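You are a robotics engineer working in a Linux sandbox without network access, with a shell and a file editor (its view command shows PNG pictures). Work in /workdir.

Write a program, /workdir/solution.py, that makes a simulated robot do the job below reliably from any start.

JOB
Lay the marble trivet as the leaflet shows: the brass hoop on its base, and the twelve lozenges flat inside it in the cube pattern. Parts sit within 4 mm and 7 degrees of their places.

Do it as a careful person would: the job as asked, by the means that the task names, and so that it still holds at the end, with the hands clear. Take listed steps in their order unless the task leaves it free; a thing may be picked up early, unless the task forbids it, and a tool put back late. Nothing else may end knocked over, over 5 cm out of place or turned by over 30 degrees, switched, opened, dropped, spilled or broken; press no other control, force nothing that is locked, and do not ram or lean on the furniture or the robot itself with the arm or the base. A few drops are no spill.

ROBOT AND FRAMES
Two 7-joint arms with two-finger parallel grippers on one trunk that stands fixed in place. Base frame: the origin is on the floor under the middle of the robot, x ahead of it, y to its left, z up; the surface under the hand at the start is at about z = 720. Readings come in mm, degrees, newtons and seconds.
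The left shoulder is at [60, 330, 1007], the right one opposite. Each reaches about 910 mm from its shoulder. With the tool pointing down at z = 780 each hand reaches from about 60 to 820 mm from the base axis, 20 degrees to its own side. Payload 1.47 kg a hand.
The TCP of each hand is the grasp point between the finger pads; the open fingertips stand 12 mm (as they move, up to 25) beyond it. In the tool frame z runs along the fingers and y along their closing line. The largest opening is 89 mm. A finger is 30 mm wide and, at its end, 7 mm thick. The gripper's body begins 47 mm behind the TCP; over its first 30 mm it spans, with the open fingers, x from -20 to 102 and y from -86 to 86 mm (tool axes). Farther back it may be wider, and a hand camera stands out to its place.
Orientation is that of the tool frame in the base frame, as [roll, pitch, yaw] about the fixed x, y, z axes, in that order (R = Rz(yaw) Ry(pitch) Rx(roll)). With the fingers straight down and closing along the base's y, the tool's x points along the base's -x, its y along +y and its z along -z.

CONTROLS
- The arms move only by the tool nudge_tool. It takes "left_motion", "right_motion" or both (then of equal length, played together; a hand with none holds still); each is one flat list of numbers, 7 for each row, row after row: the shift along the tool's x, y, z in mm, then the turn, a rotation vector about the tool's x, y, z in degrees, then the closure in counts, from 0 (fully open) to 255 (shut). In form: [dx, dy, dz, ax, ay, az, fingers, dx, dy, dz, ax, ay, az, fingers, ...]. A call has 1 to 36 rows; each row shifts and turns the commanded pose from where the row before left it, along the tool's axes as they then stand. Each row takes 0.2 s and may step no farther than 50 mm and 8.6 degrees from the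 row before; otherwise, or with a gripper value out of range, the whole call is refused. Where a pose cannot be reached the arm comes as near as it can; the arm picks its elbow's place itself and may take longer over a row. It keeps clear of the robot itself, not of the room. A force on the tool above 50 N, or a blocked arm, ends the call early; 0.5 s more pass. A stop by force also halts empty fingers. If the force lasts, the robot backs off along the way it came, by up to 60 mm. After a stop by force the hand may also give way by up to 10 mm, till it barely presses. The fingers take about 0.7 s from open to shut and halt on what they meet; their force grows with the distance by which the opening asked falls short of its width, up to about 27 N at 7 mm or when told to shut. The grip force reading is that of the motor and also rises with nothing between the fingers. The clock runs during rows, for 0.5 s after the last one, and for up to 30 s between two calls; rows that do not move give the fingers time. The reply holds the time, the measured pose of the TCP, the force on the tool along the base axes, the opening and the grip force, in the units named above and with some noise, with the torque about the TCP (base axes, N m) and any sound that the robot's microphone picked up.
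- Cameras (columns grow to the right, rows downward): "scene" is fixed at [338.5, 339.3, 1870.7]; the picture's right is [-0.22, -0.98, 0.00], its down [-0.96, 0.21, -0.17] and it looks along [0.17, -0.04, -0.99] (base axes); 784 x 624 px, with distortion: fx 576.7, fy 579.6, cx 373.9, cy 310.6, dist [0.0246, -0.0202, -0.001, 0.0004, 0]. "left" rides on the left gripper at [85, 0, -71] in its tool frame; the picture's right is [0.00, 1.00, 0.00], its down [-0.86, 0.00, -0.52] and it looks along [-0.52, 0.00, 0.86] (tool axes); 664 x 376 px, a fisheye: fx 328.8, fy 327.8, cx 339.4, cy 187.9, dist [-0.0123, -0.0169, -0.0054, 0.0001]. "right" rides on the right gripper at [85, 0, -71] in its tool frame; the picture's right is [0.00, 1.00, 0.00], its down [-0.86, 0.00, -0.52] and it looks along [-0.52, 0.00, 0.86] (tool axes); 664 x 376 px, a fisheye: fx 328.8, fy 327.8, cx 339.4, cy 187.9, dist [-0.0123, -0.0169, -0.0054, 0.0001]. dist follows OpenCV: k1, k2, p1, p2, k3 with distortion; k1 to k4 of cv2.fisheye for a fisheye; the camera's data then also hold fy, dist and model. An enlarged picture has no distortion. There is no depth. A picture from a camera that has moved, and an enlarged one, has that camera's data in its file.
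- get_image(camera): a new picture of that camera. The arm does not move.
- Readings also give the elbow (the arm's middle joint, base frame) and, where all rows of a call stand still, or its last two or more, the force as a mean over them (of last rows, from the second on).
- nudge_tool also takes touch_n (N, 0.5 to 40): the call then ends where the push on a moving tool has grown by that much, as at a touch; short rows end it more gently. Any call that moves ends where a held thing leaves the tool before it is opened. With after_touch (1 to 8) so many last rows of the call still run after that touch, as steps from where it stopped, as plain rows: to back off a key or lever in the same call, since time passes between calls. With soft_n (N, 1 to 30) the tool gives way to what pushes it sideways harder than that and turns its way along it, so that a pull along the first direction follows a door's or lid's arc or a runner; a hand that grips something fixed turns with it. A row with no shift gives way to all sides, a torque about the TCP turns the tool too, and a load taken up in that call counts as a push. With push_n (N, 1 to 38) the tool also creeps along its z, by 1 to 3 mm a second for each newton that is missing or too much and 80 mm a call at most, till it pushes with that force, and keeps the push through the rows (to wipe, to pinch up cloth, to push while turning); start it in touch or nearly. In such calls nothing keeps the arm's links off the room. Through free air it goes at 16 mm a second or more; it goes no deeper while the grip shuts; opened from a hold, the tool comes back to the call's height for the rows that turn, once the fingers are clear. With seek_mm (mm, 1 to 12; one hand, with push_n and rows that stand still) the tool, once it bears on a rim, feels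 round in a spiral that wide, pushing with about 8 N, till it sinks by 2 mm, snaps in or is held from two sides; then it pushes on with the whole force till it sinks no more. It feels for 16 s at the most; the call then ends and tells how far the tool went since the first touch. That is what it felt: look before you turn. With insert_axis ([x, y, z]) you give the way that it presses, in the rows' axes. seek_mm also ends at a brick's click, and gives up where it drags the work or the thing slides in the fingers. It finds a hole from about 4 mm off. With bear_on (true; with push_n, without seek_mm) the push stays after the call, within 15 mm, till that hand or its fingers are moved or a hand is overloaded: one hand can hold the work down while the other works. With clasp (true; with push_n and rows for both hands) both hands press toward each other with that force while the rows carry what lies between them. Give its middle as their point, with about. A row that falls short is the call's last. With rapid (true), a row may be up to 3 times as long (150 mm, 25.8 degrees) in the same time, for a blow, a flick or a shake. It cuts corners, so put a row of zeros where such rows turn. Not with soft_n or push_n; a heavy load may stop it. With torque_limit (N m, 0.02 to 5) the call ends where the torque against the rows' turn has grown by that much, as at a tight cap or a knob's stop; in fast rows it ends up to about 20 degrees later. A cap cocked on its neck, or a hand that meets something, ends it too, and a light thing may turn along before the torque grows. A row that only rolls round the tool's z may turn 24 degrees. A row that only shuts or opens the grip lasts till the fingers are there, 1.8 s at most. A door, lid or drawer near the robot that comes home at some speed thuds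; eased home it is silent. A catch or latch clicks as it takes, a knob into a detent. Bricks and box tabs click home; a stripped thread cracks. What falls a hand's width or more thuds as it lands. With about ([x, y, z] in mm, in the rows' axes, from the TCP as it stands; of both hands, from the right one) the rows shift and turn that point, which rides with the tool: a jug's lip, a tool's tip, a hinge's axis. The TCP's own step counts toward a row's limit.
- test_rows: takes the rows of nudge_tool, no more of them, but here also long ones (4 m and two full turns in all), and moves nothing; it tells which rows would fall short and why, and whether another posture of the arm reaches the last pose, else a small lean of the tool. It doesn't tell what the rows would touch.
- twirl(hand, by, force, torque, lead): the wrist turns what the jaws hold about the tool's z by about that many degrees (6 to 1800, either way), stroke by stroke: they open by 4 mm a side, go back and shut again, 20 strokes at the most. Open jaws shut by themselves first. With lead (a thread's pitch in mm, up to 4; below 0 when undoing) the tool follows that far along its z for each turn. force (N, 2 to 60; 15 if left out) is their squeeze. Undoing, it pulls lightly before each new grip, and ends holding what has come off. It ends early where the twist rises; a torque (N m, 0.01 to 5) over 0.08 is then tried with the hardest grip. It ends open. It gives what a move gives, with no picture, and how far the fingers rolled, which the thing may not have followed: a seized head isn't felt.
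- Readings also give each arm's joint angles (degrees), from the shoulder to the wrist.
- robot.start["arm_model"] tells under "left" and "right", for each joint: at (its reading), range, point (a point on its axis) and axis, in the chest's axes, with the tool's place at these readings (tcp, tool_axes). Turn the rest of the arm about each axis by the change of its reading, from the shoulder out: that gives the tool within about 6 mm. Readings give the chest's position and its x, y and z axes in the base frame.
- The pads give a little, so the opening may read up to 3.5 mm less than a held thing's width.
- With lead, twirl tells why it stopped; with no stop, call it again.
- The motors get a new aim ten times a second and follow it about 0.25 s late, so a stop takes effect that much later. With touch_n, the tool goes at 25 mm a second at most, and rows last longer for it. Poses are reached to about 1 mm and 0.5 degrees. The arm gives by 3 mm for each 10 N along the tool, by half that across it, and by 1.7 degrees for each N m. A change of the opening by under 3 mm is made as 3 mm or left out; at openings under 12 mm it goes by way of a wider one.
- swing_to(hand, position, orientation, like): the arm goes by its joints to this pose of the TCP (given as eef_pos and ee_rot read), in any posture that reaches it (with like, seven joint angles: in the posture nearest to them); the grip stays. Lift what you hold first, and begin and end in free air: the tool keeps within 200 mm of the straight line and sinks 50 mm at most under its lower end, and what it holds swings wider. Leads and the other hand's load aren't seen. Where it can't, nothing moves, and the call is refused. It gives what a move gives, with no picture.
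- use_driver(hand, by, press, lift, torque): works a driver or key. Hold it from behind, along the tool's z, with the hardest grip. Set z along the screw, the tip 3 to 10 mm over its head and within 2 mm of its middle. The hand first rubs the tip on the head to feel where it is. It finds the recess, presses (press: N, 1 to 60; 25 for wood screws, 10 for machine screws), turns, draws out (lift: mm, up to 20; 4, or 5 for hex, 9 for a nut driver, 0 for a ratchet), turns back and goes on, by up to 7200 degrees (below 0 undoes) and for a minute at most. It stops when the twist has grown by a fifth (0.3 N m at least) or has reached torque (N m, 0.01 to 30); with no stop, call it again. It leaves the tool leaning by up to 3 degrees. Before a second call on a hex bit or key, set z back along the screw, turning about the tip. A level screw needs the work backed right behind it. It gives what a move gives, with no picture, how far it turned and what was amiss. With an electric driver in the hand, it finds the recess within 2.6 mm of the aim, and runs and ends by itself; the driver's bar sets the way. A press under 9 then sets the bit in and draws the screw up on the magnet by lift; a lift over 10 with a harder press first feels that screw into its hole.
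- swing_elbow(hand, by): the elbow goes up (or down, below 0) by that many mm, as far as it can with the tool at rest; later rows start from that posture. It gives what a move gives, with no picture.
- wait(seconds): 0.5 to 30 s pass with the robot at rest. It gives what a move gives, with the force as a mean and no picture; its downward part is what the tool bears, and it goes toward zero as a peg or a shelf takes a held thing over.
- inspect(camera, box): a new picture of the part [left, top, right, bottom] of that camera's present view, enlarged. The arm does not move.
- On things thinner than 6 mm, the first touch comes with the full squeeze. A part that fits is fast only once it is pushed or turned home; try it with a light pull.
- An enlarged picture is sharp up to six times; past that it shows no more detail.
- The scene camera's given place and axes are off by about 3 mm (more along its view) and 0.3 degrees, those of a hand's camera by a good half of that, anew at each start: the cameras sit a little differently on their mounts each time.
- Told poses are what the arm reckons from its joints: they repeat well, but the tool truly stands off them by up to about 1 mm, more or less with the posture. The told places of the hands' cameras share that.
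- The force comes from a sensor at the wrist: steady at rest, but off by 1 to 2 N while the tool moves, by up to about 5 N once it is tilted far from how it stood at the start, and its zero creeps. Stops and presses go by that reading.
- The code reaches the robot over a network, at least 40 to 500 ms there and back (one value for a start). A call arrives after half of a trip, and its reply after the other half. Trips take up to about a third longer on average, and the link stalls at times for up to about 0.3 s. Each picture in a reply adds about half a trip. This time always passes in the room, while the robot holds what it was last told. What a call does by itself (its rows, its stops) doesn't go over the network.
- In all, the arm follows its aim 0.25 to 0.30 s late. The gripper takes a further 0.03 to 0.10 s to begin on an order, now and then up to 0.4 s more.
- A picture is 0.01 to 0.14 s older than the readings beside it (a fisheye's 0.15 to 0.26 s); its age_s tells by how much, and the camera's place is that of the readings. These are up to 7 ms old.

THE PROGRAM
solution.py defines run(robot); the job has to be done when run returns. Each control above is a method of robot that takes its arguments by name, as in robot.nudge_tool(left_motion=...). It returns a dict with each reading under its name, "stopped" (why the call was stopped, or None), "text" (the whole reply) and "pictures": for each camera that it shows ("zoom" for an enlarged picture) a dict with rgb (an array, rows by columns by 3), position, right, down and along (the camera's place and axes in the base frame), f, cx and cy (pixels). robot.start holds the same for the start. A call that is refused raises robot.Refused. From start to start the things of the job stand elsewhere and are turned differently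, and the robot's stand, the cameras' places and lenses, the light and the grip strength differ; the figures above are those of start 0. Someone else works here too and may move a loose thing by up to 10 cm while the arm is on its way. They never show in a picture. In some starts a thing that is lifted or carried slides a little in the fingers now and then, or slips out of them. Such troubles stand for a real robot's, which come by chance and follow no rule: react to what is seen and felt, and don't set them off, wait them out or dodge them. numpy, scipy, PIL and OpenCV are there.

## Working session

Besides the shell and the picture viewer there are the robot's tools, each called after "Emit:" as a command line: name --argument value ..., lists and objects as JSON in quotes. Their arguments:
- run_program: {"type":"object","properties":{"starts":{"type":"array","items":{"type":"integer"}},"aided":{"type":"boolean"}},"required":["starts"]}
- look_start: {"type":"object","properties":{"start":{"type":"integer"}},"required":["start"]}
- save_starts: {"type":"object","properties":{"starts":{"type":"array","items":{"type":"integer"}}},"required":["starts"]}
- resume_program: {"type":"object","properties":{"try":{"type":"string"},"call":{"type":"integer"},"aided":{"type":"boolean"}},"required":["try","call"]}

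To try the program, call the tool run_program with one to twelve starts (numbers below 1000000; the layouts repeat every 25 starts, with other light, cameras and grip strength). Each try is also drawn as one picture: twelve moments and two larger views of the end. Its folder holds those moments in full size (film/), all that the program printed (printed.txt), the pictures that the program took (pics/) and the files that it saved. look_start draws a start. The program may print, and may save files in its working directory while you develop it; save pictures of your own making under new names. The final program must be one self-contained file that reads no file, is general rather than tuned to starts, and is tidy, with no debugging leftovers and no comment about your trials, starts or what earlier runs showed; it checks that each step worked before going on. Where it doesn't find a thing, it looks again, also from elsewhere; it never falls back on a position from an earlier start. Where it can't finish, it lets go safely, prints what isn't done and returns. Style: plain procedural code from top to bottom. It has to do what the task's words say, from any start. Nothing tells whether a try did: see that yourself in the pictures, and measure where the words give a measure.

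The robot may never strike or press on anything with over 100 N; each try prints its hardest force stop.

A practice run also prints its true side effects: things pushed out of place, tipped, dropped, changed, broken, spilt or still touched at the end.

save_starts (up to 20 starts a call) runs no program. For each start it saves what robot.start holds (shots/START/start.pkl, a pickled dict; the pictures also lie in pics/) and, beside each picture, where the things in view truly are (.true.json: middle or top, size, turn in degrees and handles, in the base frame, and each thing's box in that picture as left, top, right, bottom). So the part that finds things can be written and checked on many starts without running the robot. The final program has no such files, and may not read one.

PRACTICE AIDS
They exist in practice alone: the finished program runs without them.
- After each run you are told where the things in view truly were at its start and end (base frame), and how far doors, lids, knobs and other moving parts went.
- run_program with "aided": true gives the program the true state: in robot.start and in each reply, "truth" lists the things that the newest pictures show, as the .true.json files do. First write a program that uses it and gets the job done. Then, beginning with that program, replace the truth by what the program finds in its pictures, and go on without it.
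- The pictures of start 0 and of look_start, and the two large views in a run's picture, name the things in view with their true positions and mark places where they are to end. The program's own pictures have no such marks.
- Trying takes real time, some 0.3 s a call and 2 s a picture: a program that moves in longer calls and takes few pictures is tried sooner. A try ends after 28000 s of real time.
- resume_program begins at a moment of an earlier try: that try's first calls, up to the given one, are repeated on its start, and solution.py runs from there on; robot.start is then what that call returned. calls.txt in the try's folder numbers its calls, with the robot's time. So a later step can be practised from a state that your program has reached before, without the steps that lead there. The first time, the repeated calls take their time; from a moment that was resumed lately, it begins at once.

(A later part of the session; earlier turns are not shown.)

View /workdir/dev/m0.png

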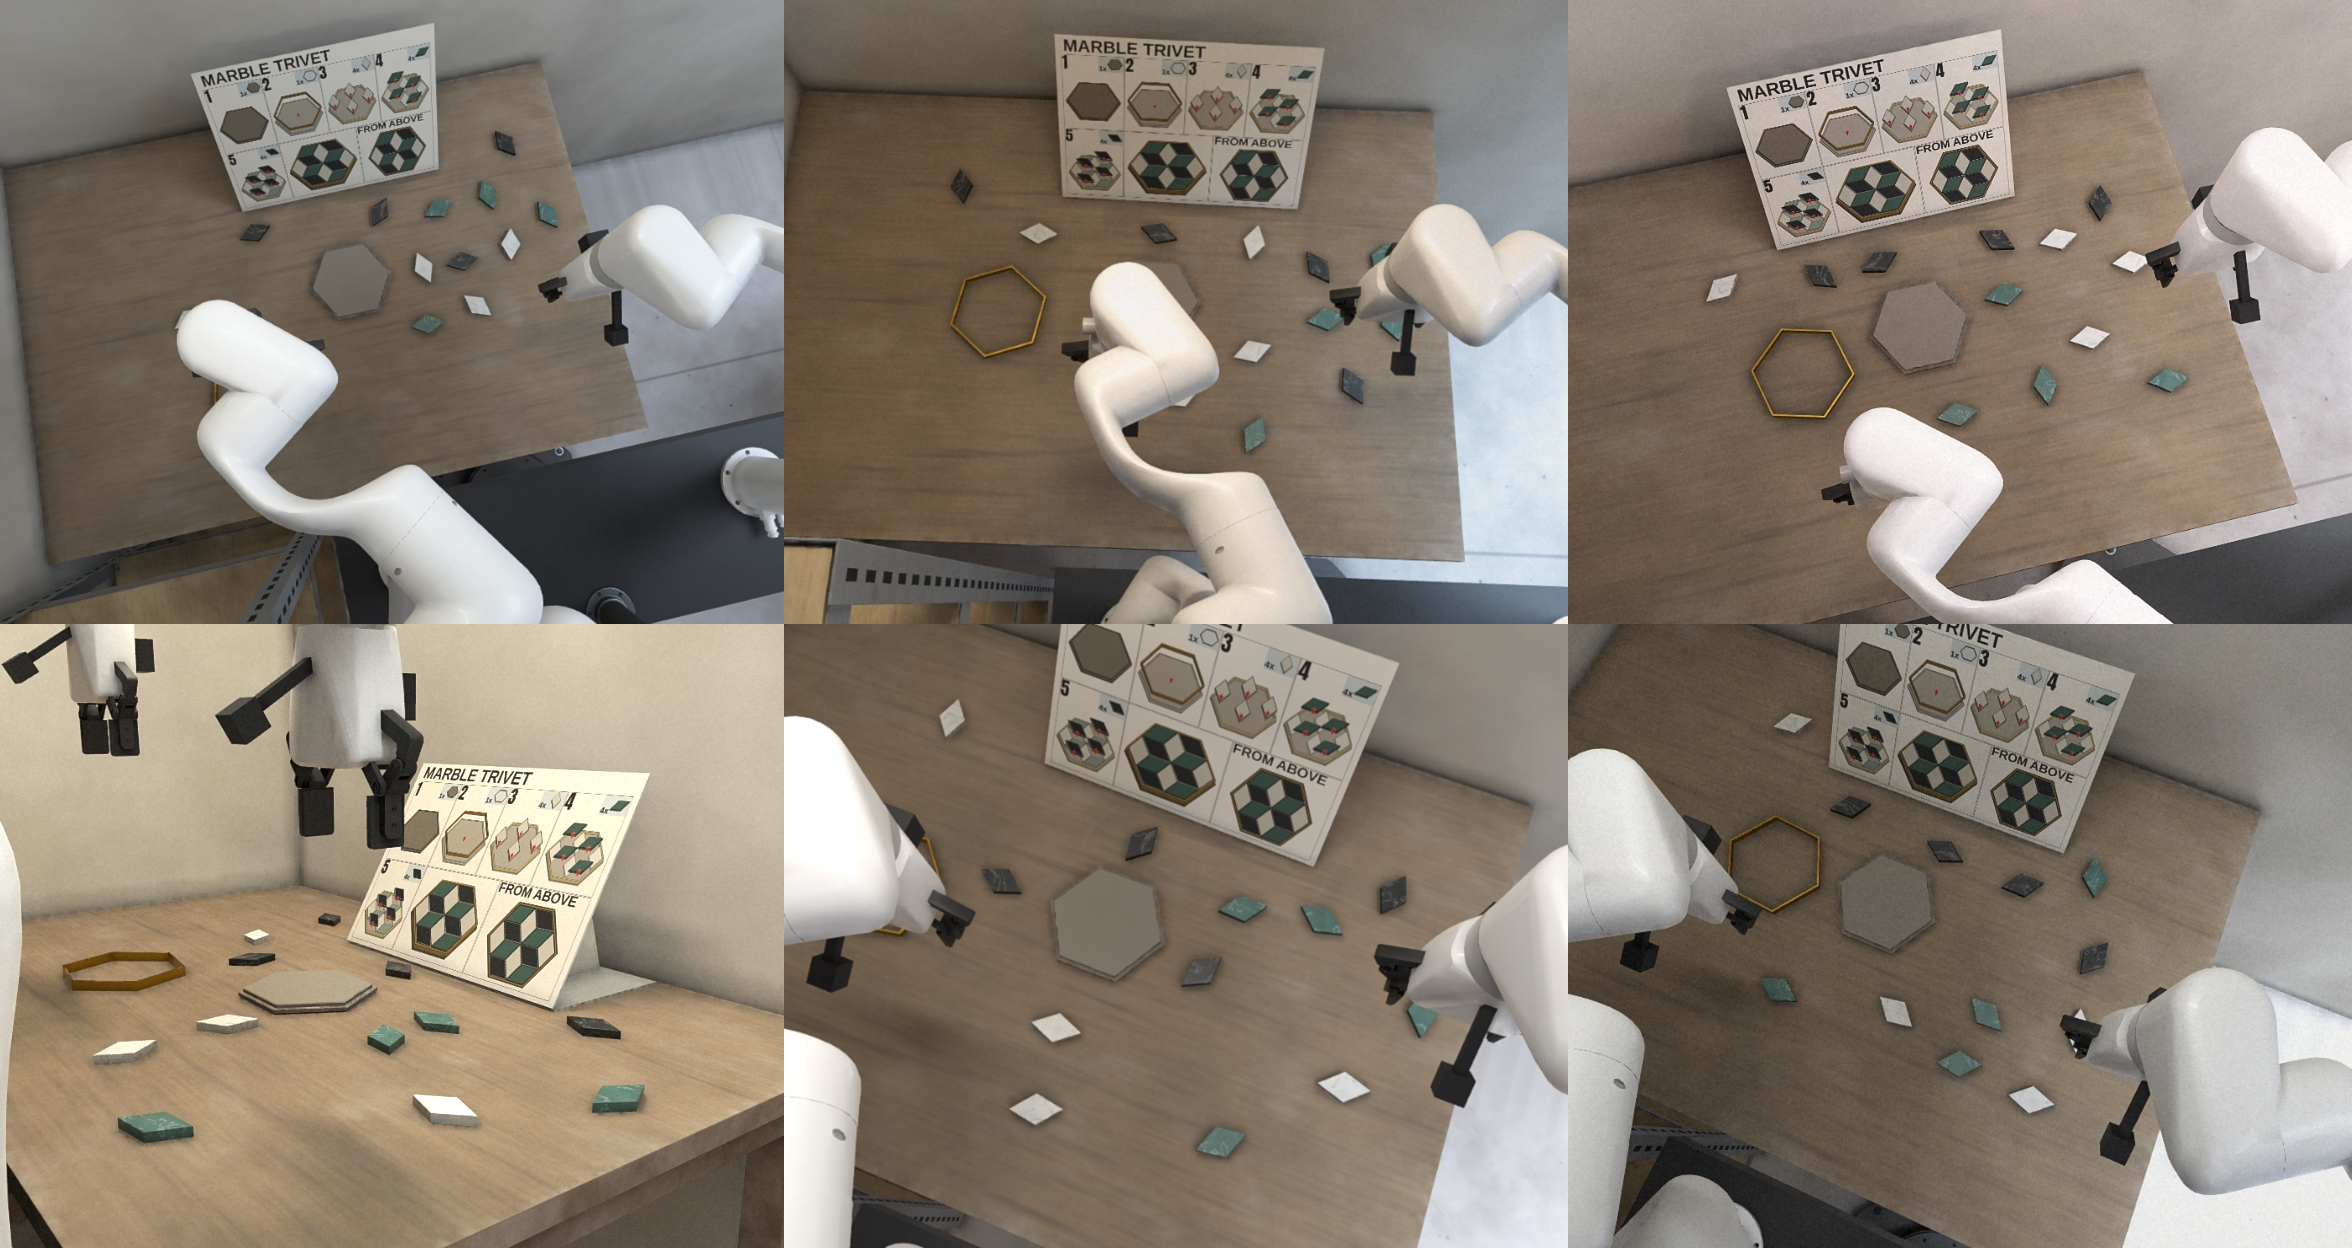

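View /workdir/dev/m6.png

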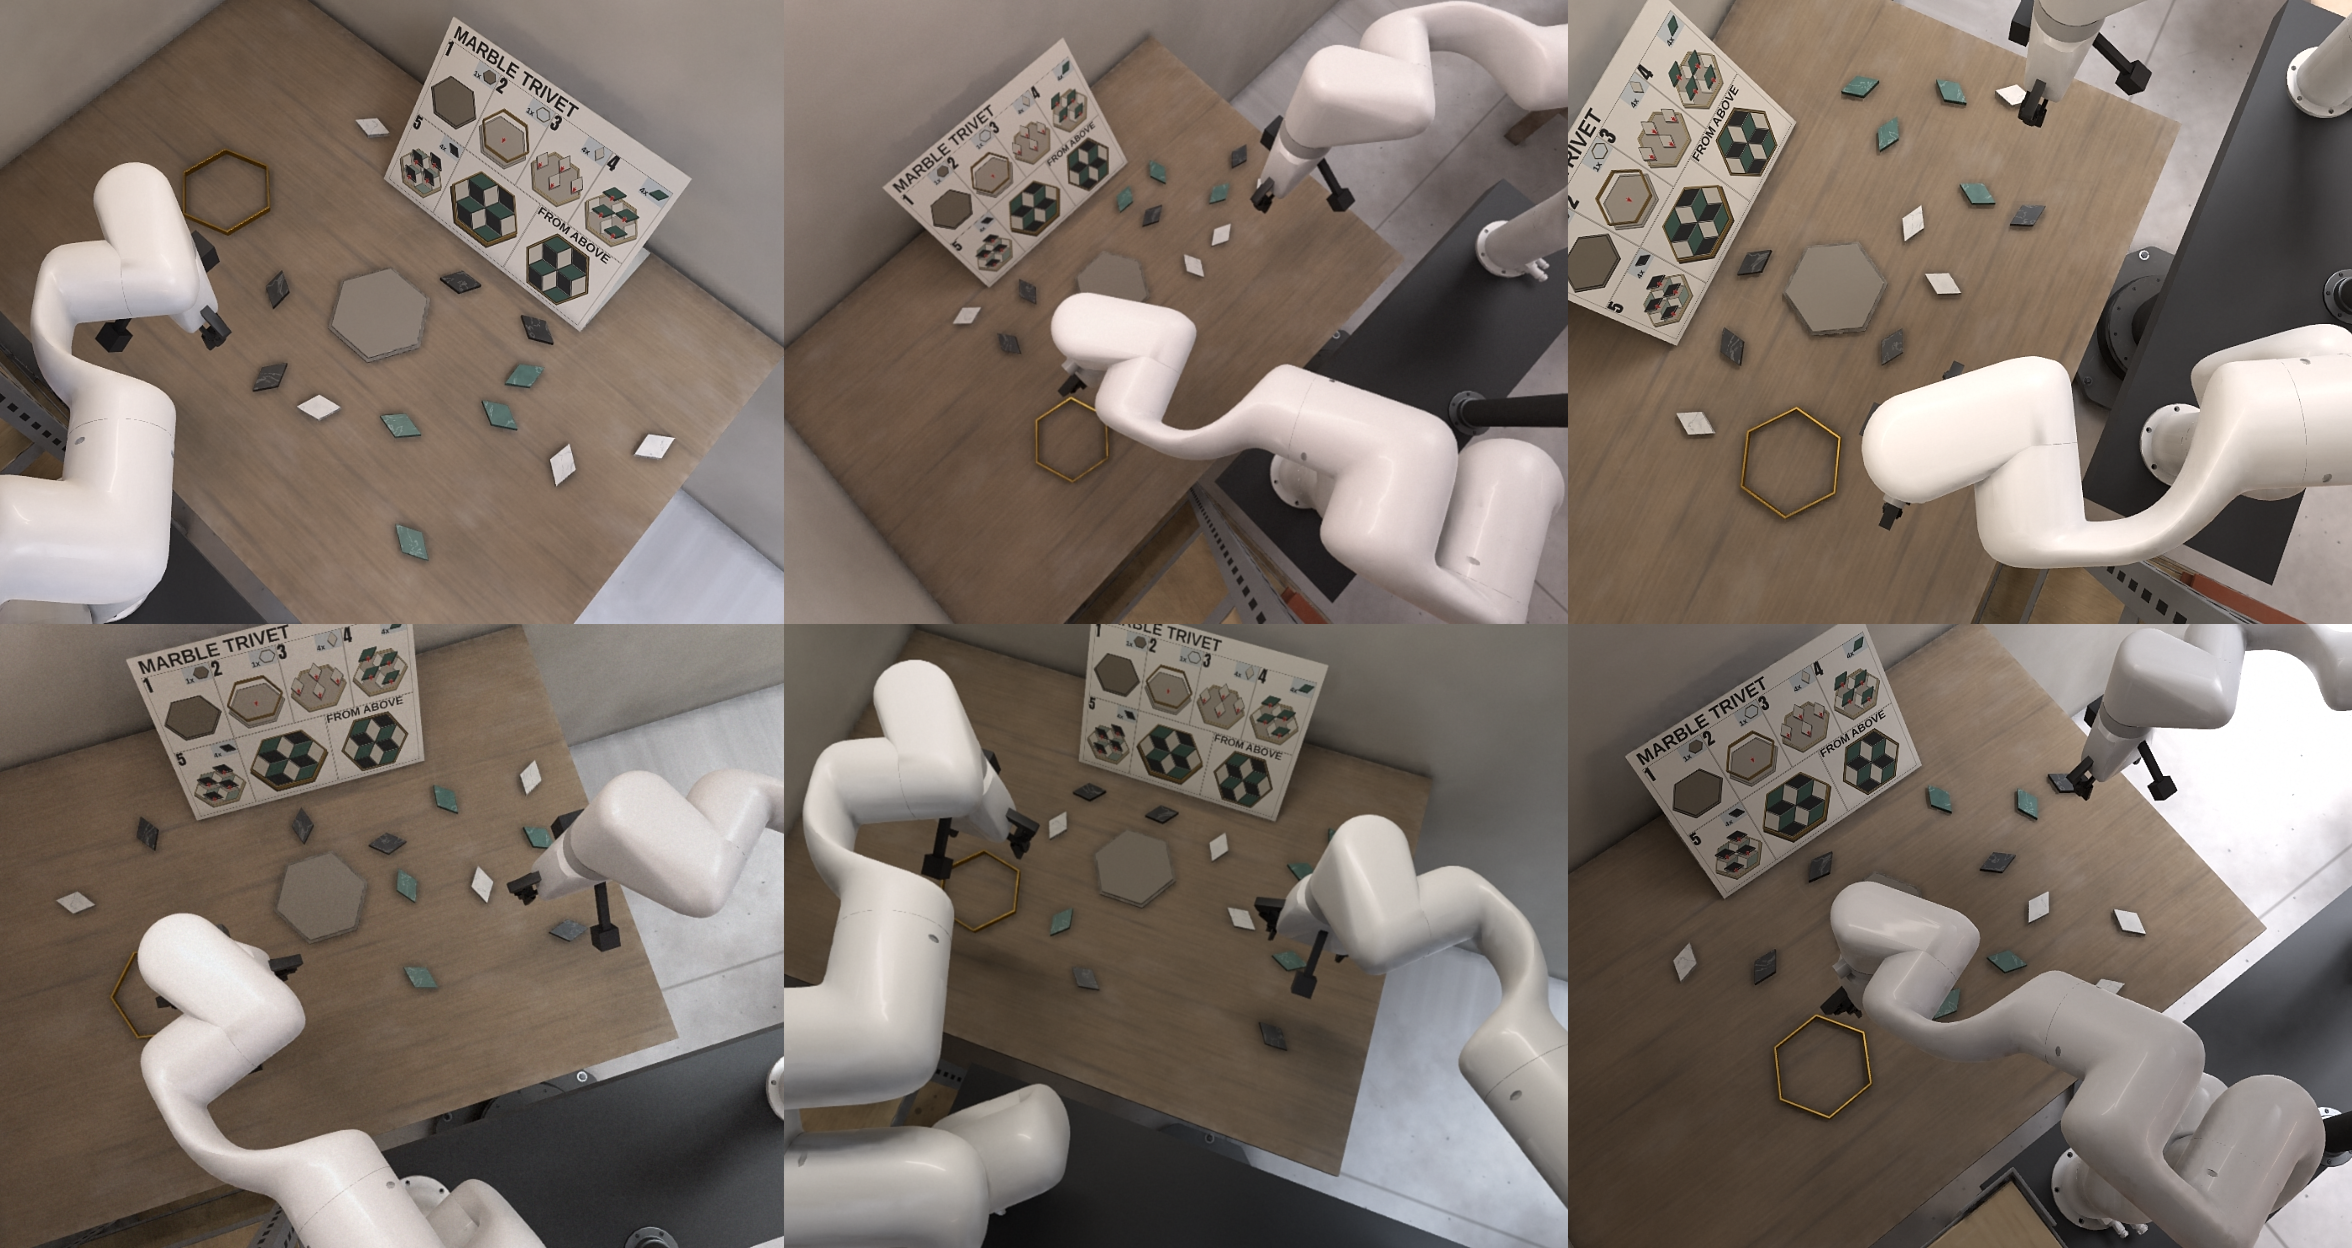

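```bash
cd /workdir; cat > solution.py <<'E'
import numpy as np, cv2
def run(robot):
    p=robot.start['pictures']['scene']['position']
    if p[2]<1200:
        boxes=[[230,325,385,405],[50,310,200,385],[280,100,440,240],[105,465,215,535],[480,250,590,380],[340,130,660,400]]
    else:
        boxes=[[270,25,545,215],[425,130,520,210],[335,130,430,210],[335,55,470,135],[460,55,540,135],[275,125,345,200]]
    for b in boxes:
        r=robot.inspect(camera='scene',box=b)
        print({k:(v if k!='rgb' else v.shape) for k,v in r['pictures']['zoom'].items()})
        print(r['text'])
E
```

```text
(no output)
```

Emit:
run_program --starts '[1,3]' --aided true

```text
start 1: the program ran to its end; ended at 1 s after 6 calls; force stops 0; side effects: none; picture: runs/004_start1/film.png
truly, at the start (base frame, mm): brass hoop middle [577.0, 591.0, 726.0], turned -71.0 degrees; marble lozenge middle [696.0, -68.0, 725.0], turned 159.0 degrees; marble lozenge middle [441.0, 276.0, 725.0], turned -66.0 degrees; marble lozenge middle [469.0, -10.0, 725.0], turned 26.0 degrees; marble lozenge middle [381.0, 154.0, 725.0], turned -24.0 degrees; marble lozenge middle [719.0, 155.0, 725.0], turned 167.0 degrees; marble lozenge middle [810.0, 680.0, 725.0], turned 10.0 degrees; marble lozenge middle [521.0, 158.0, 725.0], turned 110.0 degrees; marble lozenge middle [731.0, 322.0, 725.0], turned -108.0 degrees; marble lozenge middle [582.0, 31.0, 725.0], turned 99.0 degrees; marble lozenge middle [722.0, 534.0, 725.0], turned -90.0 degrees; marble lozenge middle [678.0, 43.0, 725.0], turned 34.0 degrees; marble lozenge middle [581.0, -80.0, 725.0], turned -162.0 degrees; trivet base middle [605.0, 330.0, 726.0], turned -90.0 degrees
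truly, at the end (base frame, mm): brass hoop middle [577.0, 591.0, 726.0], turned -71.0 degrees; marble lozenge middle [696.0, -68.0, 725.0], turned 159.0 degrees; marble lozenge middle [441.0, 276.0, 725.0], turned -66.0 degrees; marble lozenge middle [469.0, -10.0, 725.0], turned 26.0 degrees; marble lozenge middle [381.0, 154.0, 725.0], turned -24.0 degrees; marble lozenge middle [719.0, 155.0, 725.0], turned 167.0 degrees; marble lozenge middle [810.0, 680.0, 725.0], turned 10.0 degrees; marble lozenge middle [521.0, 158.0, 725.0], turned 110.0 degrees; marble lozenge middle [731.0, 322.0, 725.0], turned -108.0 degrees; marble lozenge middle [582.0, 31.0, 725.0], turned 99.0 degrees; marble lozenge middle [722.0, 534.0, 725.0], turned -90.0 degrees; marble lozenge middle [678.0, 43.0, 725.0], turned 34.0 degrees; marble lozenge middle [581.0, -80.0, 725.0], turned -162.0 degrees; trivet base middle [605.0, 330.0, 726.0], turned -90.0 degrees
{'position': array([ 119.9,  310.2, 2138. ]), 'right': array([ 0.0385, -0.9993,  0.    ]), 'down': array([-0.9488, -0.0366, -0.3138]), 'along': array([ 0.3136,  0.0121, -0.9495]), 'f': 2475.3, 'cx': 296.3, 'cy': 854.6, 'age_s': 0.063, 'rgb': (630, 784, 3)}
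2.86 times; it has an f, cx and cy of its own
{'position': array([ 119.9,  310.2, 2138. ]), 'right': array([ 0.0385, -0.9993,  0.    ]), 'down': array([-0.9488, -0.0366, -0.3138]), 'along': array([ 0.3136,  0.0121, -0.9495]), 'f': 6872.3, 'cx': -388.5, 'cy': 1422.0, 'age_s': 0.064, 'rgb': (630, 784, 3)}
7.93 times; it has an f, cx and cy of its own
{'position': array([ 119.9,  310.2, 2138. ]), 'right': array([ 0.0385, -0.9993,  0.    ]), 'down': array([-0.9488, -0.0366, -0.3138]), 'along': array([ 0.3136,  0.0121, -0.9495]), 'f': 6879.6, 'cx': 323.5, 'cy': 1423.6, 'age_s': 0.064, 'rgb': (630, 784, 3)}
7.93 times; it has an f, cx and cy of its own
{'position': array([ 119.9,  310.2, 2138. ]), 'right': array([ 0.0385, -0.9993,  0.    ]), 'down': array([-0.9488, -0.0366, -0.3138]), 'along': array([ 0.3136,  0.0121, -0.9495]), 'f': 5042.8, 'cx': 225.9, 'cy': 1559.7, 'age_s': 0.085, 'rgb': (630, 784, 3)}
5.82 times; it has an f, cx and cy of its own
{'position': array([ 119.9,  310.2, 2138. ]), 'right': array([ 0.0385, -0.9993,  0.    ]), 'down': array([-0.9488, -0.0366, -0.3138]), 'along': array([ 0.3136,  0.0121, -0.9495]), 'f': 6886.8, 'cx': -607.0, 'cy': 2014.2, 'age_s': 0.066, 'rgb': (630, 784, 3)}
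7.94 times; it has an f, cx and cy of its own
{'position': array([ 119.9,  310.2, 2138. ]), 'right': array([ 0.0385, -0.9993,  0.    ]), 'down': array([-0.9488, -0.0366, -0.3138]), 'along': array([ 0.3136,  0.0121, -0.9495]), 'f': 7336.1, 'cx': 932.0, 'cy': 1559.8, 'age_s': 0.056, 'rgb': (630, 784, 3)}
8.46 times; it has an f, cx and cy of its own

start 3: the program ran to its end; ended at 2 s after 6 calls; force stops 0; side effects: none; picture: runs/004_start3/film.png
truly, at the start (base frame, mm): brass hoop middle [454.0, 556.0, 726.0], turned 141.0 degrees; marble lozenge middle [654.0, -105.0, 725.0], turned 178.0 degrees; marble lozenge middle [469.0, 279.0, 725.0], turned 152.0 degrees; marble lozenge middle [780.0, 30.0, 725.0], turned 97.0 degrees; marble lozenge middle [580.0, 136.0, 725.0], turned -121.0 degrees; marble lozenge middle [349.0, 265.0, 725.0], turned 3.0 degrees; marble lozenge middle [849.0, 656.0, 725.0], turned -110.0 degrees; marble lozenge middle [516.0, -32.0, 725.0], turned -76.0 degrees; marble lozenge middle [621.0, 505.0, 725.0], turned 168.0 degrees; marble lozenge middle [656.0, 145.0, 725.0], turned -83.0 degrees; marble lozenge middle [690.0, 618.0, 725.0], turned 56.0 degrees; marble lozenge middle [751.0, 337.0, 725.0], turned 80.0 degrees; marble lozenge middle [306.0, 86.0, 725.0], turned 130.0 degrees; trivet base middle [605.0, 330.0, 726.0], turned -90.0 degrees
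truly, at the end (base frame, mm): brass hoop middle [454.0, 556.0, 726.0], turned 141.0 degrees; marble lozenge middle [654.0, -105.0, 725.0], turned 178.0 degrees; marble lozenge middle [469.0, 279.0, 725.0], turned 152.0 degrees; marble lozenge middle [780.0, 30.0, 725.0], turned 97.0 degrees; marble lozenge middle [580.0, 136.0, 725.0], turned -121.0 degrees; marble lozenge middle [349.0, 265.0, 725.0], turned 3.0 degrees; marble lozenge middle [849.0, 656.0, 725.0], turned -110.0 degrees; marble lozenge middle [516.0, -32.0, 725.0], turned -76.0 degrees; marble lozenge middle [621.0, 505.0, 725.0], turned 168.0 degrees; marble lozenge middle [656.0, 145.0, 725.0], turned -83.0 degrees; marble lozenge middle [690.0, 618.0, 725.0], turned 56.0 degrees; marble lozenge middle [751.0, 337.0, 725.0], turned 80.0 degrees; marble lozenge middle [306.0, 86.0, 725.0], turned 130.0 degrees; trivet base middle [605.0, 330.0, 726.0], turned -90.0 degrees
{'position': array([  64.9, -552.1, 1042.3]), 'right': array([ 0.8096, -0.587 ,  0.    ]), 'down': array([-0.14  , -0.1931, -0.9711]), 'along': array([ 0.5701,  0.7862, -0.2385]), 'f': 4386.3, 'cx': 727.6, 'cy': 40.9, 'age_s': 0.027, 'rgb': (630, 784, 3)}
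5.06 times; it has an f, cx and cy of its own
{'position': array([  64.9, -552.1, 1042.3]), 'right': array([ 0.8096, -0.587 ,  0.    ]), 'down': array([-0.14  , -0.1931, -0.9711]), 'along': array([ 0.5701,  0.7862, -0.2385]), 'f': 4553.5, 'cx': 1696.7, 'cy': 122.0, 'age_s': 0.04, 'rgb': (630, 784, 3)}
5.25 times; it has an f, cx and cy of its own
{'position': array([  64.9, -552.1, 1042.3]), 'right': array([ 0.8096, -0.587 ,  0.    ]), 'down': array([-0.14  , -0.1931, -0.9711]), 'along': array([ 0.5701,  0.7862, -0.2385]), 'f': 3931.2, 'cx': 454.9, 'cy': 948.2, 'age_s': 0.033, 'rgb': (630, 784, 3)}
4.53 times; it has an f, cx and cy of its own
{'position': array([  64.9, -552.1, 1042.3]), 'right': array([ 0.8096, -0.587 ,  0.    ]), 'down': array([-0.14  , -0.1931, -0.9711]), 'along': array([ 0.5701,  0.7862, -0.2385]), 'f': 6197.7, 'cx': 1918.0, 'cy': -1030.9, 'age_s': 0.05, 'rgb': (630, 784, 3)}
7.15 times; it has an f, cx and cy of its own
{'position': array([  64.9, -552.1, 1042.3]), 'right': array([ 0.8096, -0.587 ,  0.    ]), 'down': array([-0.14  , -0.1931, -0.9711]), 'along': array([ 0.5701,  0.7862, -0.2385]), 'f': 4221.2, 'cx': -391.4, 'cy': 293.4, 'age_s': 0.043, 'rgb': (630, 784, 3)}
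4.87 times; it has an f, cx and cy of its own
{'position': array([  64.9, -552.1, 1042.3]), 'right': array([ 0.8096, -0.587 ,  0.    ]), 'down': array([-0.14  , -0.1931, -0.9711]), 'along': array([ 0.5701,  0.7862, -0.2385]), 'f': 2034.2, 'cx': 96.9, 'cy': 420.9, 'age_s': 0.036, 'rgb': (630, 784, 3)}
2.35 times; it has an f, cx and cy of its own
```

```bash
cd /workdir; ls runs/004_start1 runs/004_start1/pics; cat runs/004_start1/calls.txt; cat > dev/mont.py <<'E'
import sys,cv2,numpy as np
def mont(files,out,cols=3,scale=1.0):
    ims=[cv2.imread(f) if isinstance(f,str) else f for f in files]
    ims=[cv2.resize(i,None,fx=scale,fy=scale,interpolation=cv2.INTER_AREA if scale<1 else cv2.INTER_CUBIC) for i in ims]
    H=max(i.shape[0] for i in ims);W=max(i.shape[1] for i in ims)
    rows=(len(ims)+cols-1)//cols
    M=np.zeros((rows*H,cols*W,3),np.uint8)
    for k,i in enumerate(ims):
        M[k//cols*H:k//cols*H+i.shape[0],k%cols*W:k%cols*W+i.shape[1]]=i
    cv2.imwrite(out,M)
if __name__=='__main__':
    mont(sys.argv[4:],sys.argv[1],int(sys.argv[2]),float(sys.argv[3]))
E
python3 dev/mont.py dev/a.png 3 0.8 runs/004_start1/pics/*zoom*.png;python3 dev/mont.py dev/b.png 3 0.8 runs/004_start3/pics/*zoom*.png
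```

```text
runs/004_start1:
calls.txt
film
film.png
pics
printed.txt
solution.py

runs/004_start1/pics:
000_left.json
000_left.png
000_right.json
000_right.png
000_scene.json
000_scene.png
001_zoom.json
001_zoom.png
002_zoom.json
002_zoom.png
003_zoom.json
003_zoom.png
004_zoom.json
004_zoom.png
005_zoom.json
005_zoom.png
006_zoom.json
006_zoom.png
1 0.1 s inspect
2 0.3 s inspect
3 0.5 s inspect
4 0.7 s inspect
5 0.9 s inspect
6 1.1 s inspect
```

View /workdir/dev/a.png

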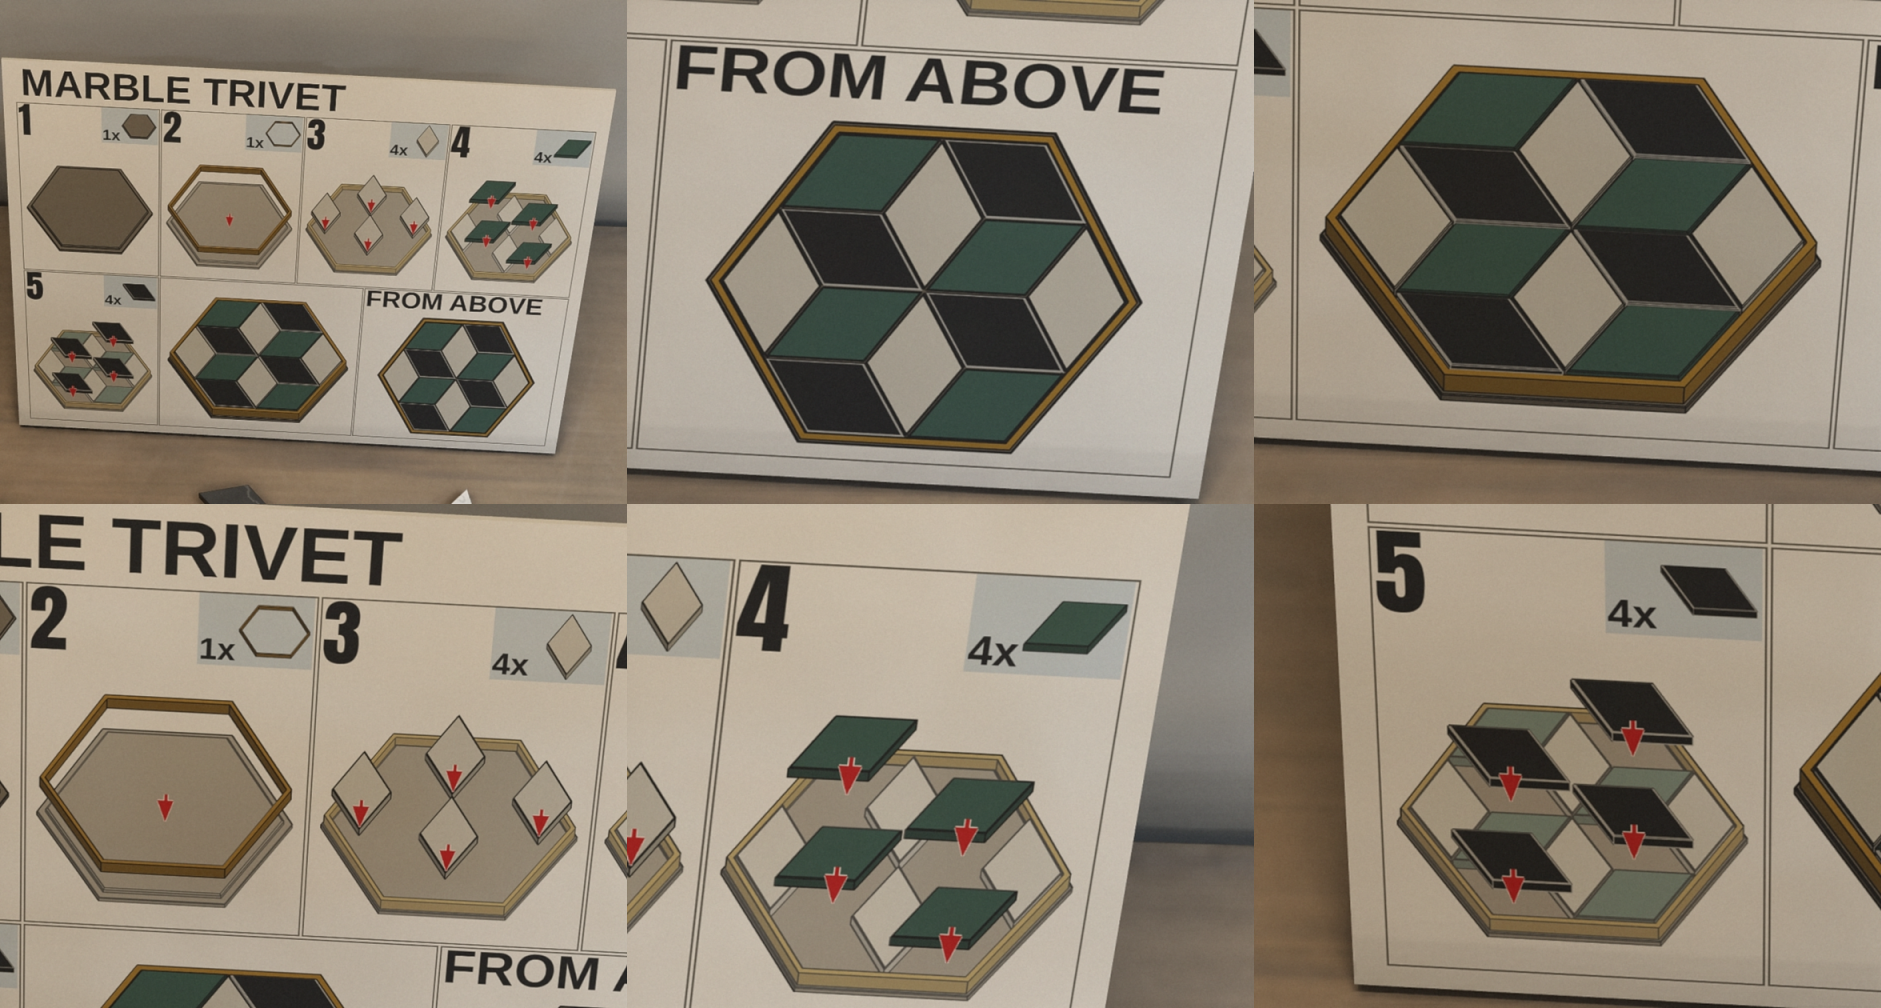

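View /workdir/dev/b.png

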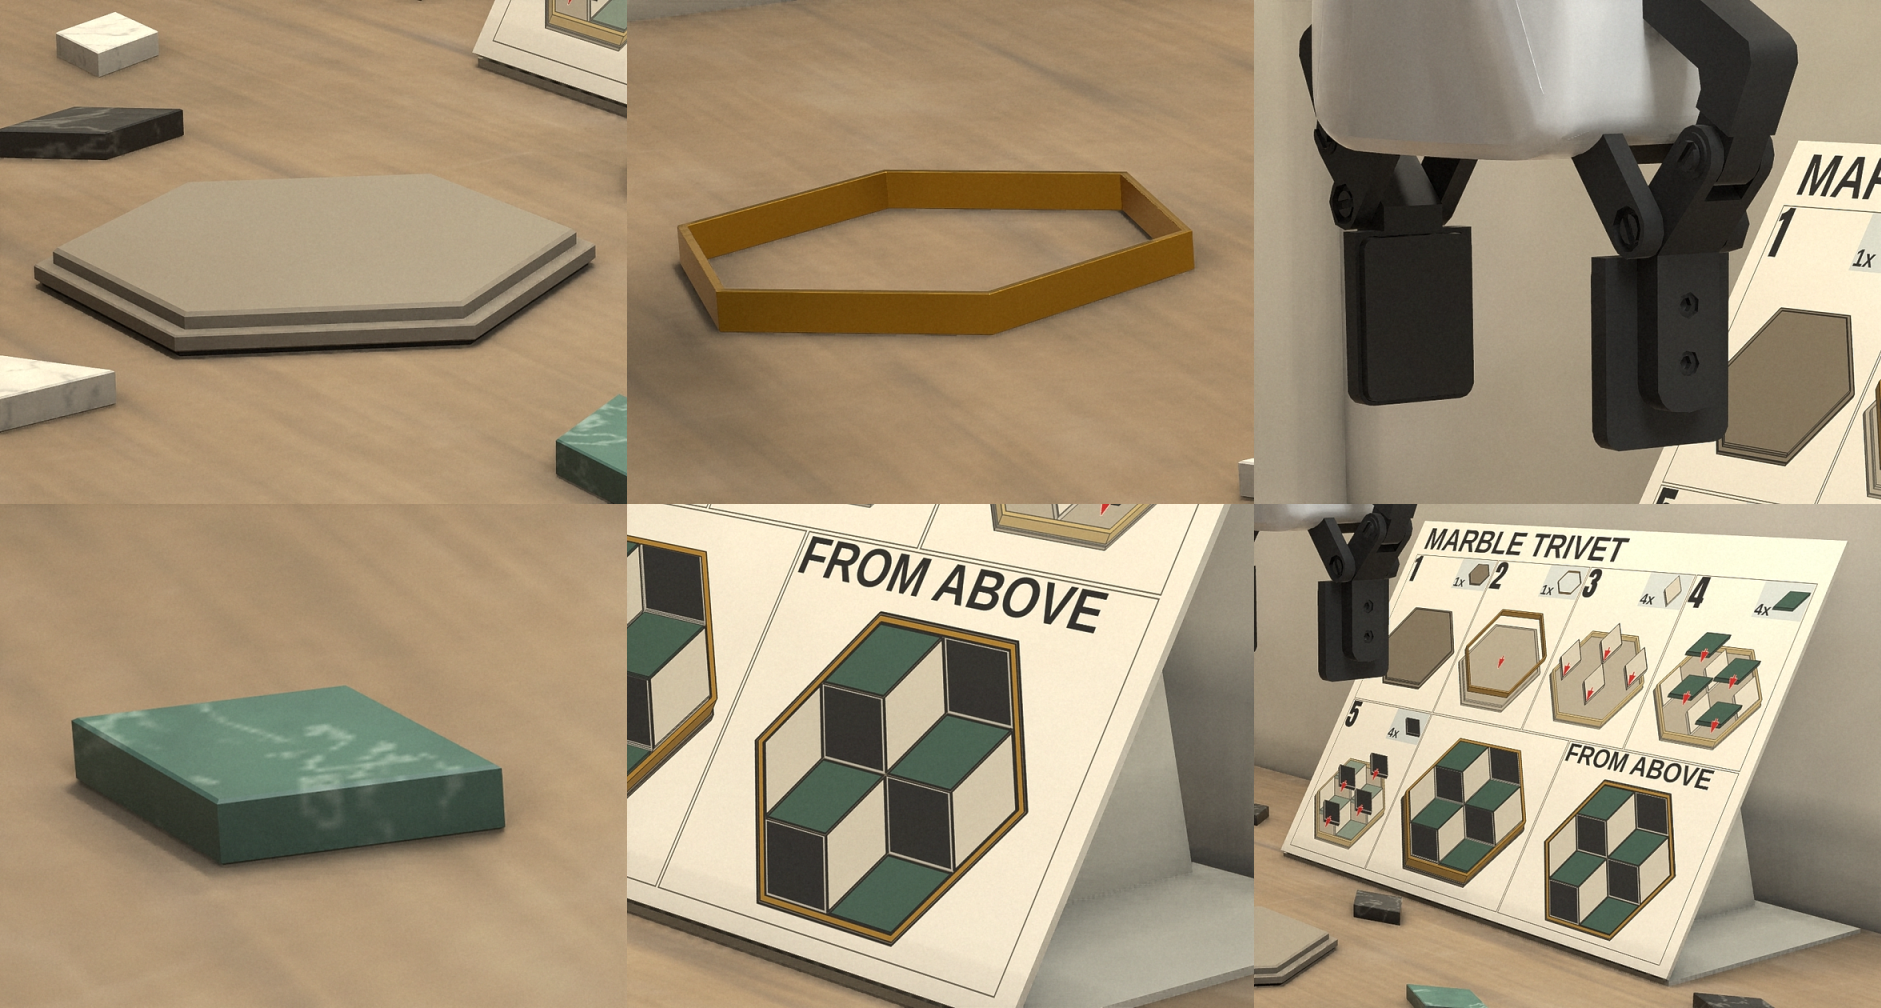

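```bash
cd /workdir; python3 dev/mont.py dev/a.png 5 0.55 shots/{12..24}/pics/000_scene.png; python3 - <<'E'
import json,numpy as np
for s in range(25):
    th={}
    for c in ['scene','left','right']:
        for t in json.load(open(f'shots/{s}/pics/000_{c}.true.json'))['things']:
            th[(t['name'],tuple(t['centre']))]=t
    o=[]
    for t in th.values():
        x,y,z=t['centre']
        dl=np.hypot(x-60,y-330);dr=np.hypot(x-60,y+330)
        if dl>700: o.append(f"({x:.0f},{y:.0f}) L{dl:.0f} R{dr:.0f}")
    print(s,'; '.join(o))
E
```

```text
0 (654,-98) L732 R638; (825,-52) L855 R814; (747,503) L708 R1080; (723,13) L735 R746
1 (696,-68) L750 R688; (810,680) L828 R1258
2 (752,-23) L777 R757; (745,639) L751 R1187
3 (654,-105) L736 R635; (780,30) L780 R805; (849,656) L854 R1263
4 (640,-106) L726 R622; (787,-25) L809 R788; (715,56) L710 R760; (819,670) L832 R1255
5 (838,611) L827 R1221; (774,39) L771 R804
6 (754,129) L723 R832; (724,-114) L799 R698; (860,584) L839 R1215
7 (727,68) L717 R777; (622,-92) L703 R610; (778,593) L765 R1169
8 (762,484) L719 R1075; (793,347) L733 R998; (757,614) L753 R1173; (772,-4) L786 R783
9 (702,-90) L767 R685; (804,590) L788 R1183; (709,67) L700 R761; (719,737) L775 R1254
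10 (787,-28) L810 R787; (704,19) L715 R732
11 (736,632) L740 R1176
12 (795,19) L798 R814; (860,618) L850 R1240; (727,96) L707 R791
13 (724,68) L714 R774; (704,-105) L777 R682; (779,441) L728 R1054; (754,618) L751 R1175; (836,-4) L845 R842
14 (744,125) L714 R822; (798,451) L748 R1075; (800,739) L846 R1300; (747,609) L741 R1163; (771,220) L719 R899
15 (763,-56) L802 R755; (767,663) L781 R1219
16 (770,-47) L804 R764
17 (682,-36) L722 R688
18 (707,-28) L739 R714; (776,591) L762 R1167
19 (771,-72) L817 R756; (748,614) L744 R1168
20 (696,-32) L732 R702; (793,623) L789 R1202
21 (663,-39) L707 R670; (800,12) L805 R815
22 (800,-42) L828 R794; (651,-104) L733 R633; (746,662) L762 R1206; (730,68) L719 R779
23 (692,-30) L727 R700; (785,642) L789 R1213
24 (760,101) L737 R822; (793,736) L838 R1294
```

View /workdir/dev/a.png

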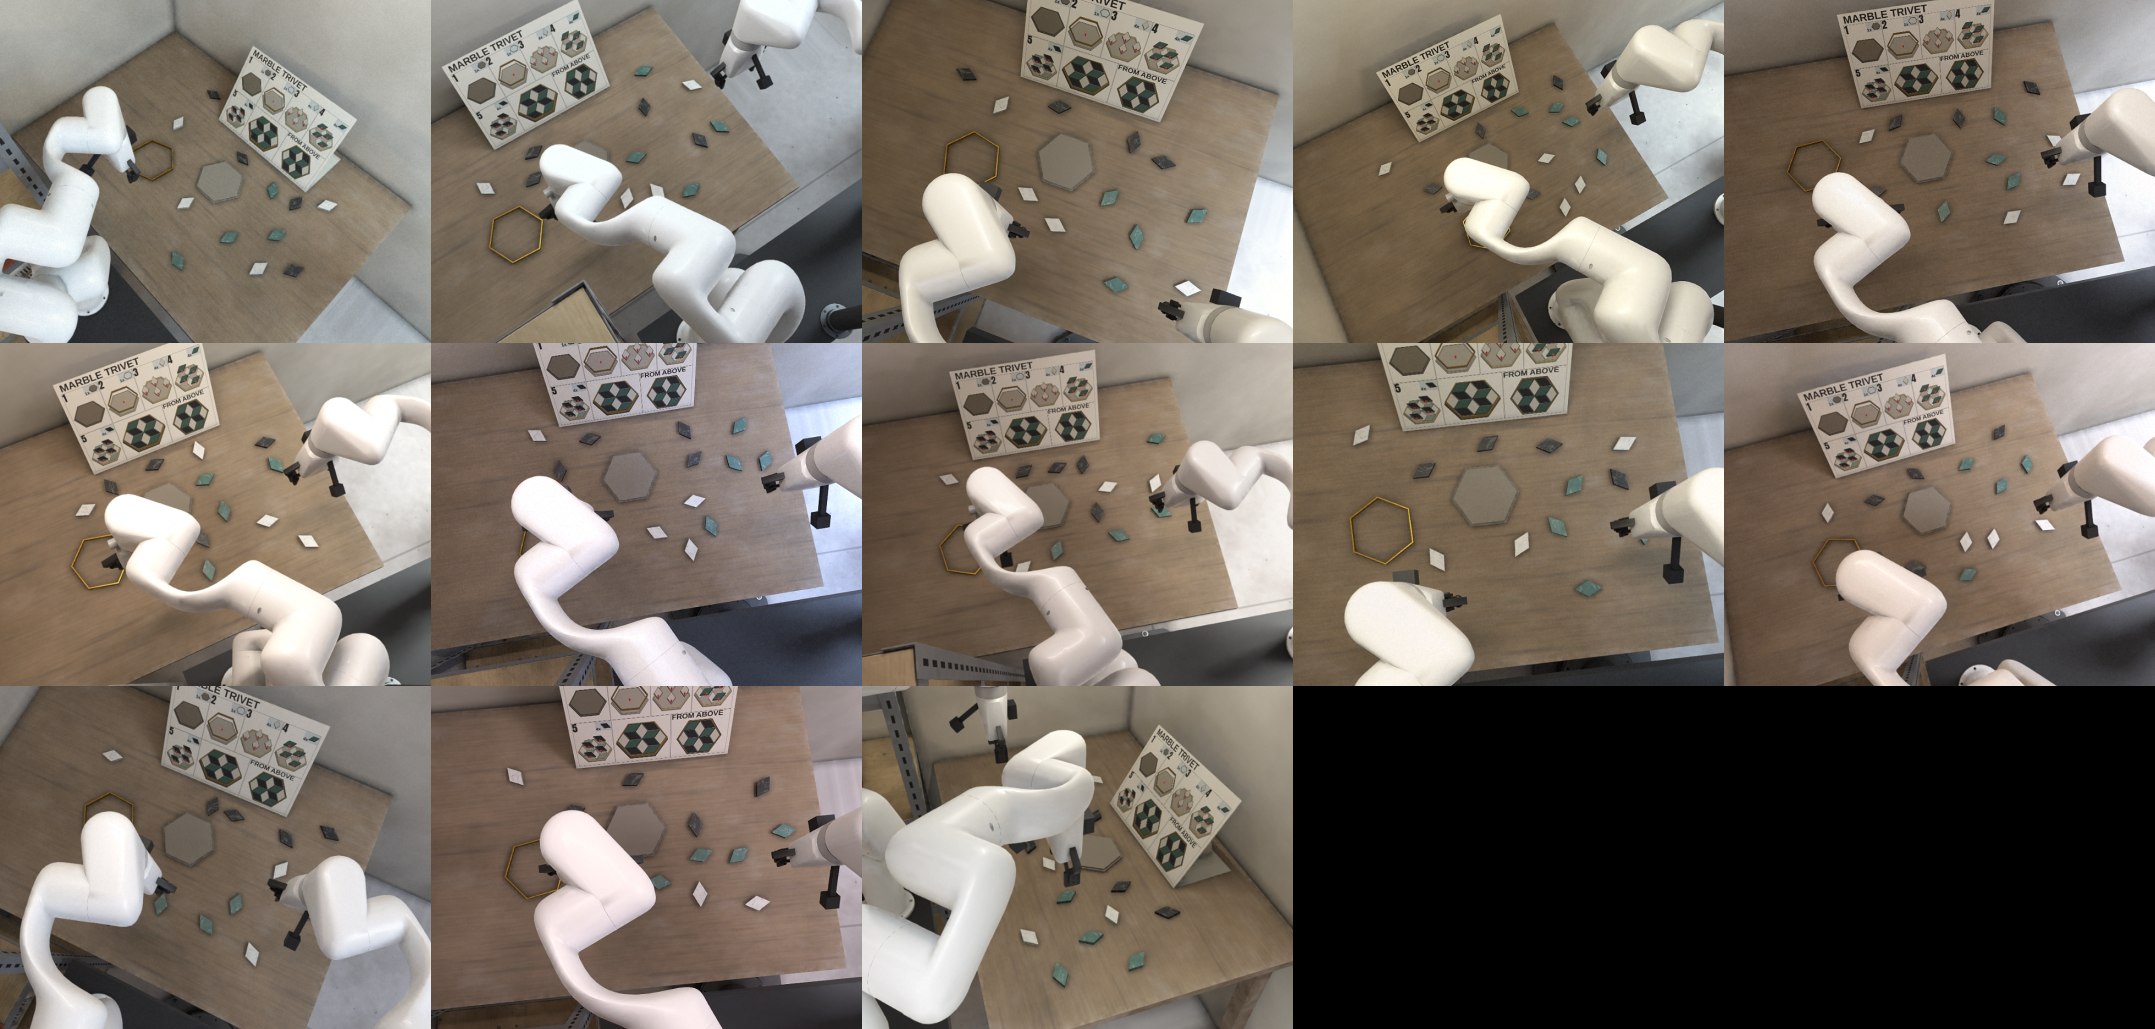

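```bash
cd /workdir; cat > dev/cam.py <<'E'
import numpy as np, cv2, json, pickle
def load(path):
    d=json.load(open(path[:-4]+'.json'))
    for k in ('position','right','down','along'): d[k]=np.array(d[k],float)
    d['rgb']=cv2.imread(path)[:,:,::-1].copy()
    return d
def project(c,P):
    R=np.array([c['right'],c['down'],c['along']])
    q=(np.asarray(P,float)-c['position'])@R.T
    x,y,z=q[...,0],q[...,1],q[...,2]
    m=c.get('model')
    if m=='fisheye':
        r=np.hypot(x,y)+1e-9; t=np.arctan2(r,z); k=c['dist']
        td=t*(1+k[0]*t**2+k[1]*t**4+k[2]*t**6+k[3]*t**8)
        a,b=x/r*td,y/r*td
    else:
        a,b=x/z,y/z
        if m=='radial':
            k=c['dist'];r2=a*a+b*b;s=1+k[0]*r2+k[1]*r2**2+k[4]*r2**3
            a,b=a*s+2*k[2]*a*b+k[3]*(r2+2*a*a),b*s+k[2]*(r2+2*b*b)+2*k[3]*a*b
    return np.stack([c['cx']+c['f']*a,c['cy']+c.get('fy',c['f'])*b],-1)
def ray(c,uv):
    R=np.array([c['right'],c['down'],c['along']])
    K=np.array([[c['f'],0,c['cx']],[0,c.get('fy',c['f']),c['cy']],[0,0,1]])
    p=np.array(uv,float).reshape(-1,1,2)
    m=c.get('model')
    if m=='fisheye': n=cv2.fisheye.undistortPoints(p,K,np.array(c['dist'],float))
    elif m=='radial': n=cv2.undistortPoints(p,K,np.array(c['dist'],float))
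    else: n=cv2.undistortPoints(p,K,None)
    n=np.c_[n.reshape(-1,2),np.ones(len(p))]@R
    return n/np.linalg.norm(n,axis=1,keepdims=True)
def onplane(c,uv,z):
    d=ray(c,uv);return c['position']+d*((z-c['position'][2])/d[:,2:3])
def tri(obs):
    A=np.zeros((3,3));b=np.zeros(3)
    for c,uv in obs:
        d=ray(c,uv)[0];M=np.eye(3)-np.outer(d,d);A+=M;b+=M@c['position']
    return np.linalg.solve(A,b)
def top(c,z,x0,x1,y0,y1,res):
    X,Y=np.meshgrid(np.arange(x1,x0,-res),np.arange(y1,y0,-res),indexing='ij')
    uv=project(c,np.stack([X,Y,np.full_like(X,z,dtype=float)],-1)).astype(np.float32)
    return cv2.remap(c['rgb'],uv[...,0],uv[...,1],cv2.INTER_LINEAR)
E
cd dev; python3 - <<'E'
from cam import *
from mont import mont
c={s:load(f'../shots/{s}/pics/000_scene.png') for s in range(25)}
for n,a,b,d in [('TL',(191,73),(271,34),(422,140)),('TR',(434,23),(541,47),(650,149)),('BR',(438,168),(514,209),(557,387)),('BL',(243,211),(278,196),(347,316))]:
    print(n,tri([(c[0],a),(c[1],b),(c[3],d)]).round())
ims=[]
for s in [0,1,8,13,14,24,6,19]:
    t=top(c[s],720,0,1200,-400,1200,2.5)[:,:,::-1].copy()
    for x in range(0,1200,100): cv2.line(t,(0,int((1200-x)/2.5)),(8,int((1200-x)/2.5)),(0,255,255));cv2.putText(t,str(x),(10,int((1200-x)/2.5)+4),0,.35,(0,255,255))
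    for y in range(-400,1200,200): cv2.line(t,(int((1200-y)/2.5),0),(int((1200-y)/2.5),8),(0,255,255));cv2.putText(t,str(y),(int((1200-y)/2.5)-8,20),0,.35,(0,255,255))
    ims.append(t)
mont(ims[:6],'a.png',3)
E
```

```text
TL [943. 514. 981.]
TR [941.  94. 985.]
BR [795.  92. 719.]
BL [795. 515. 719.]
```

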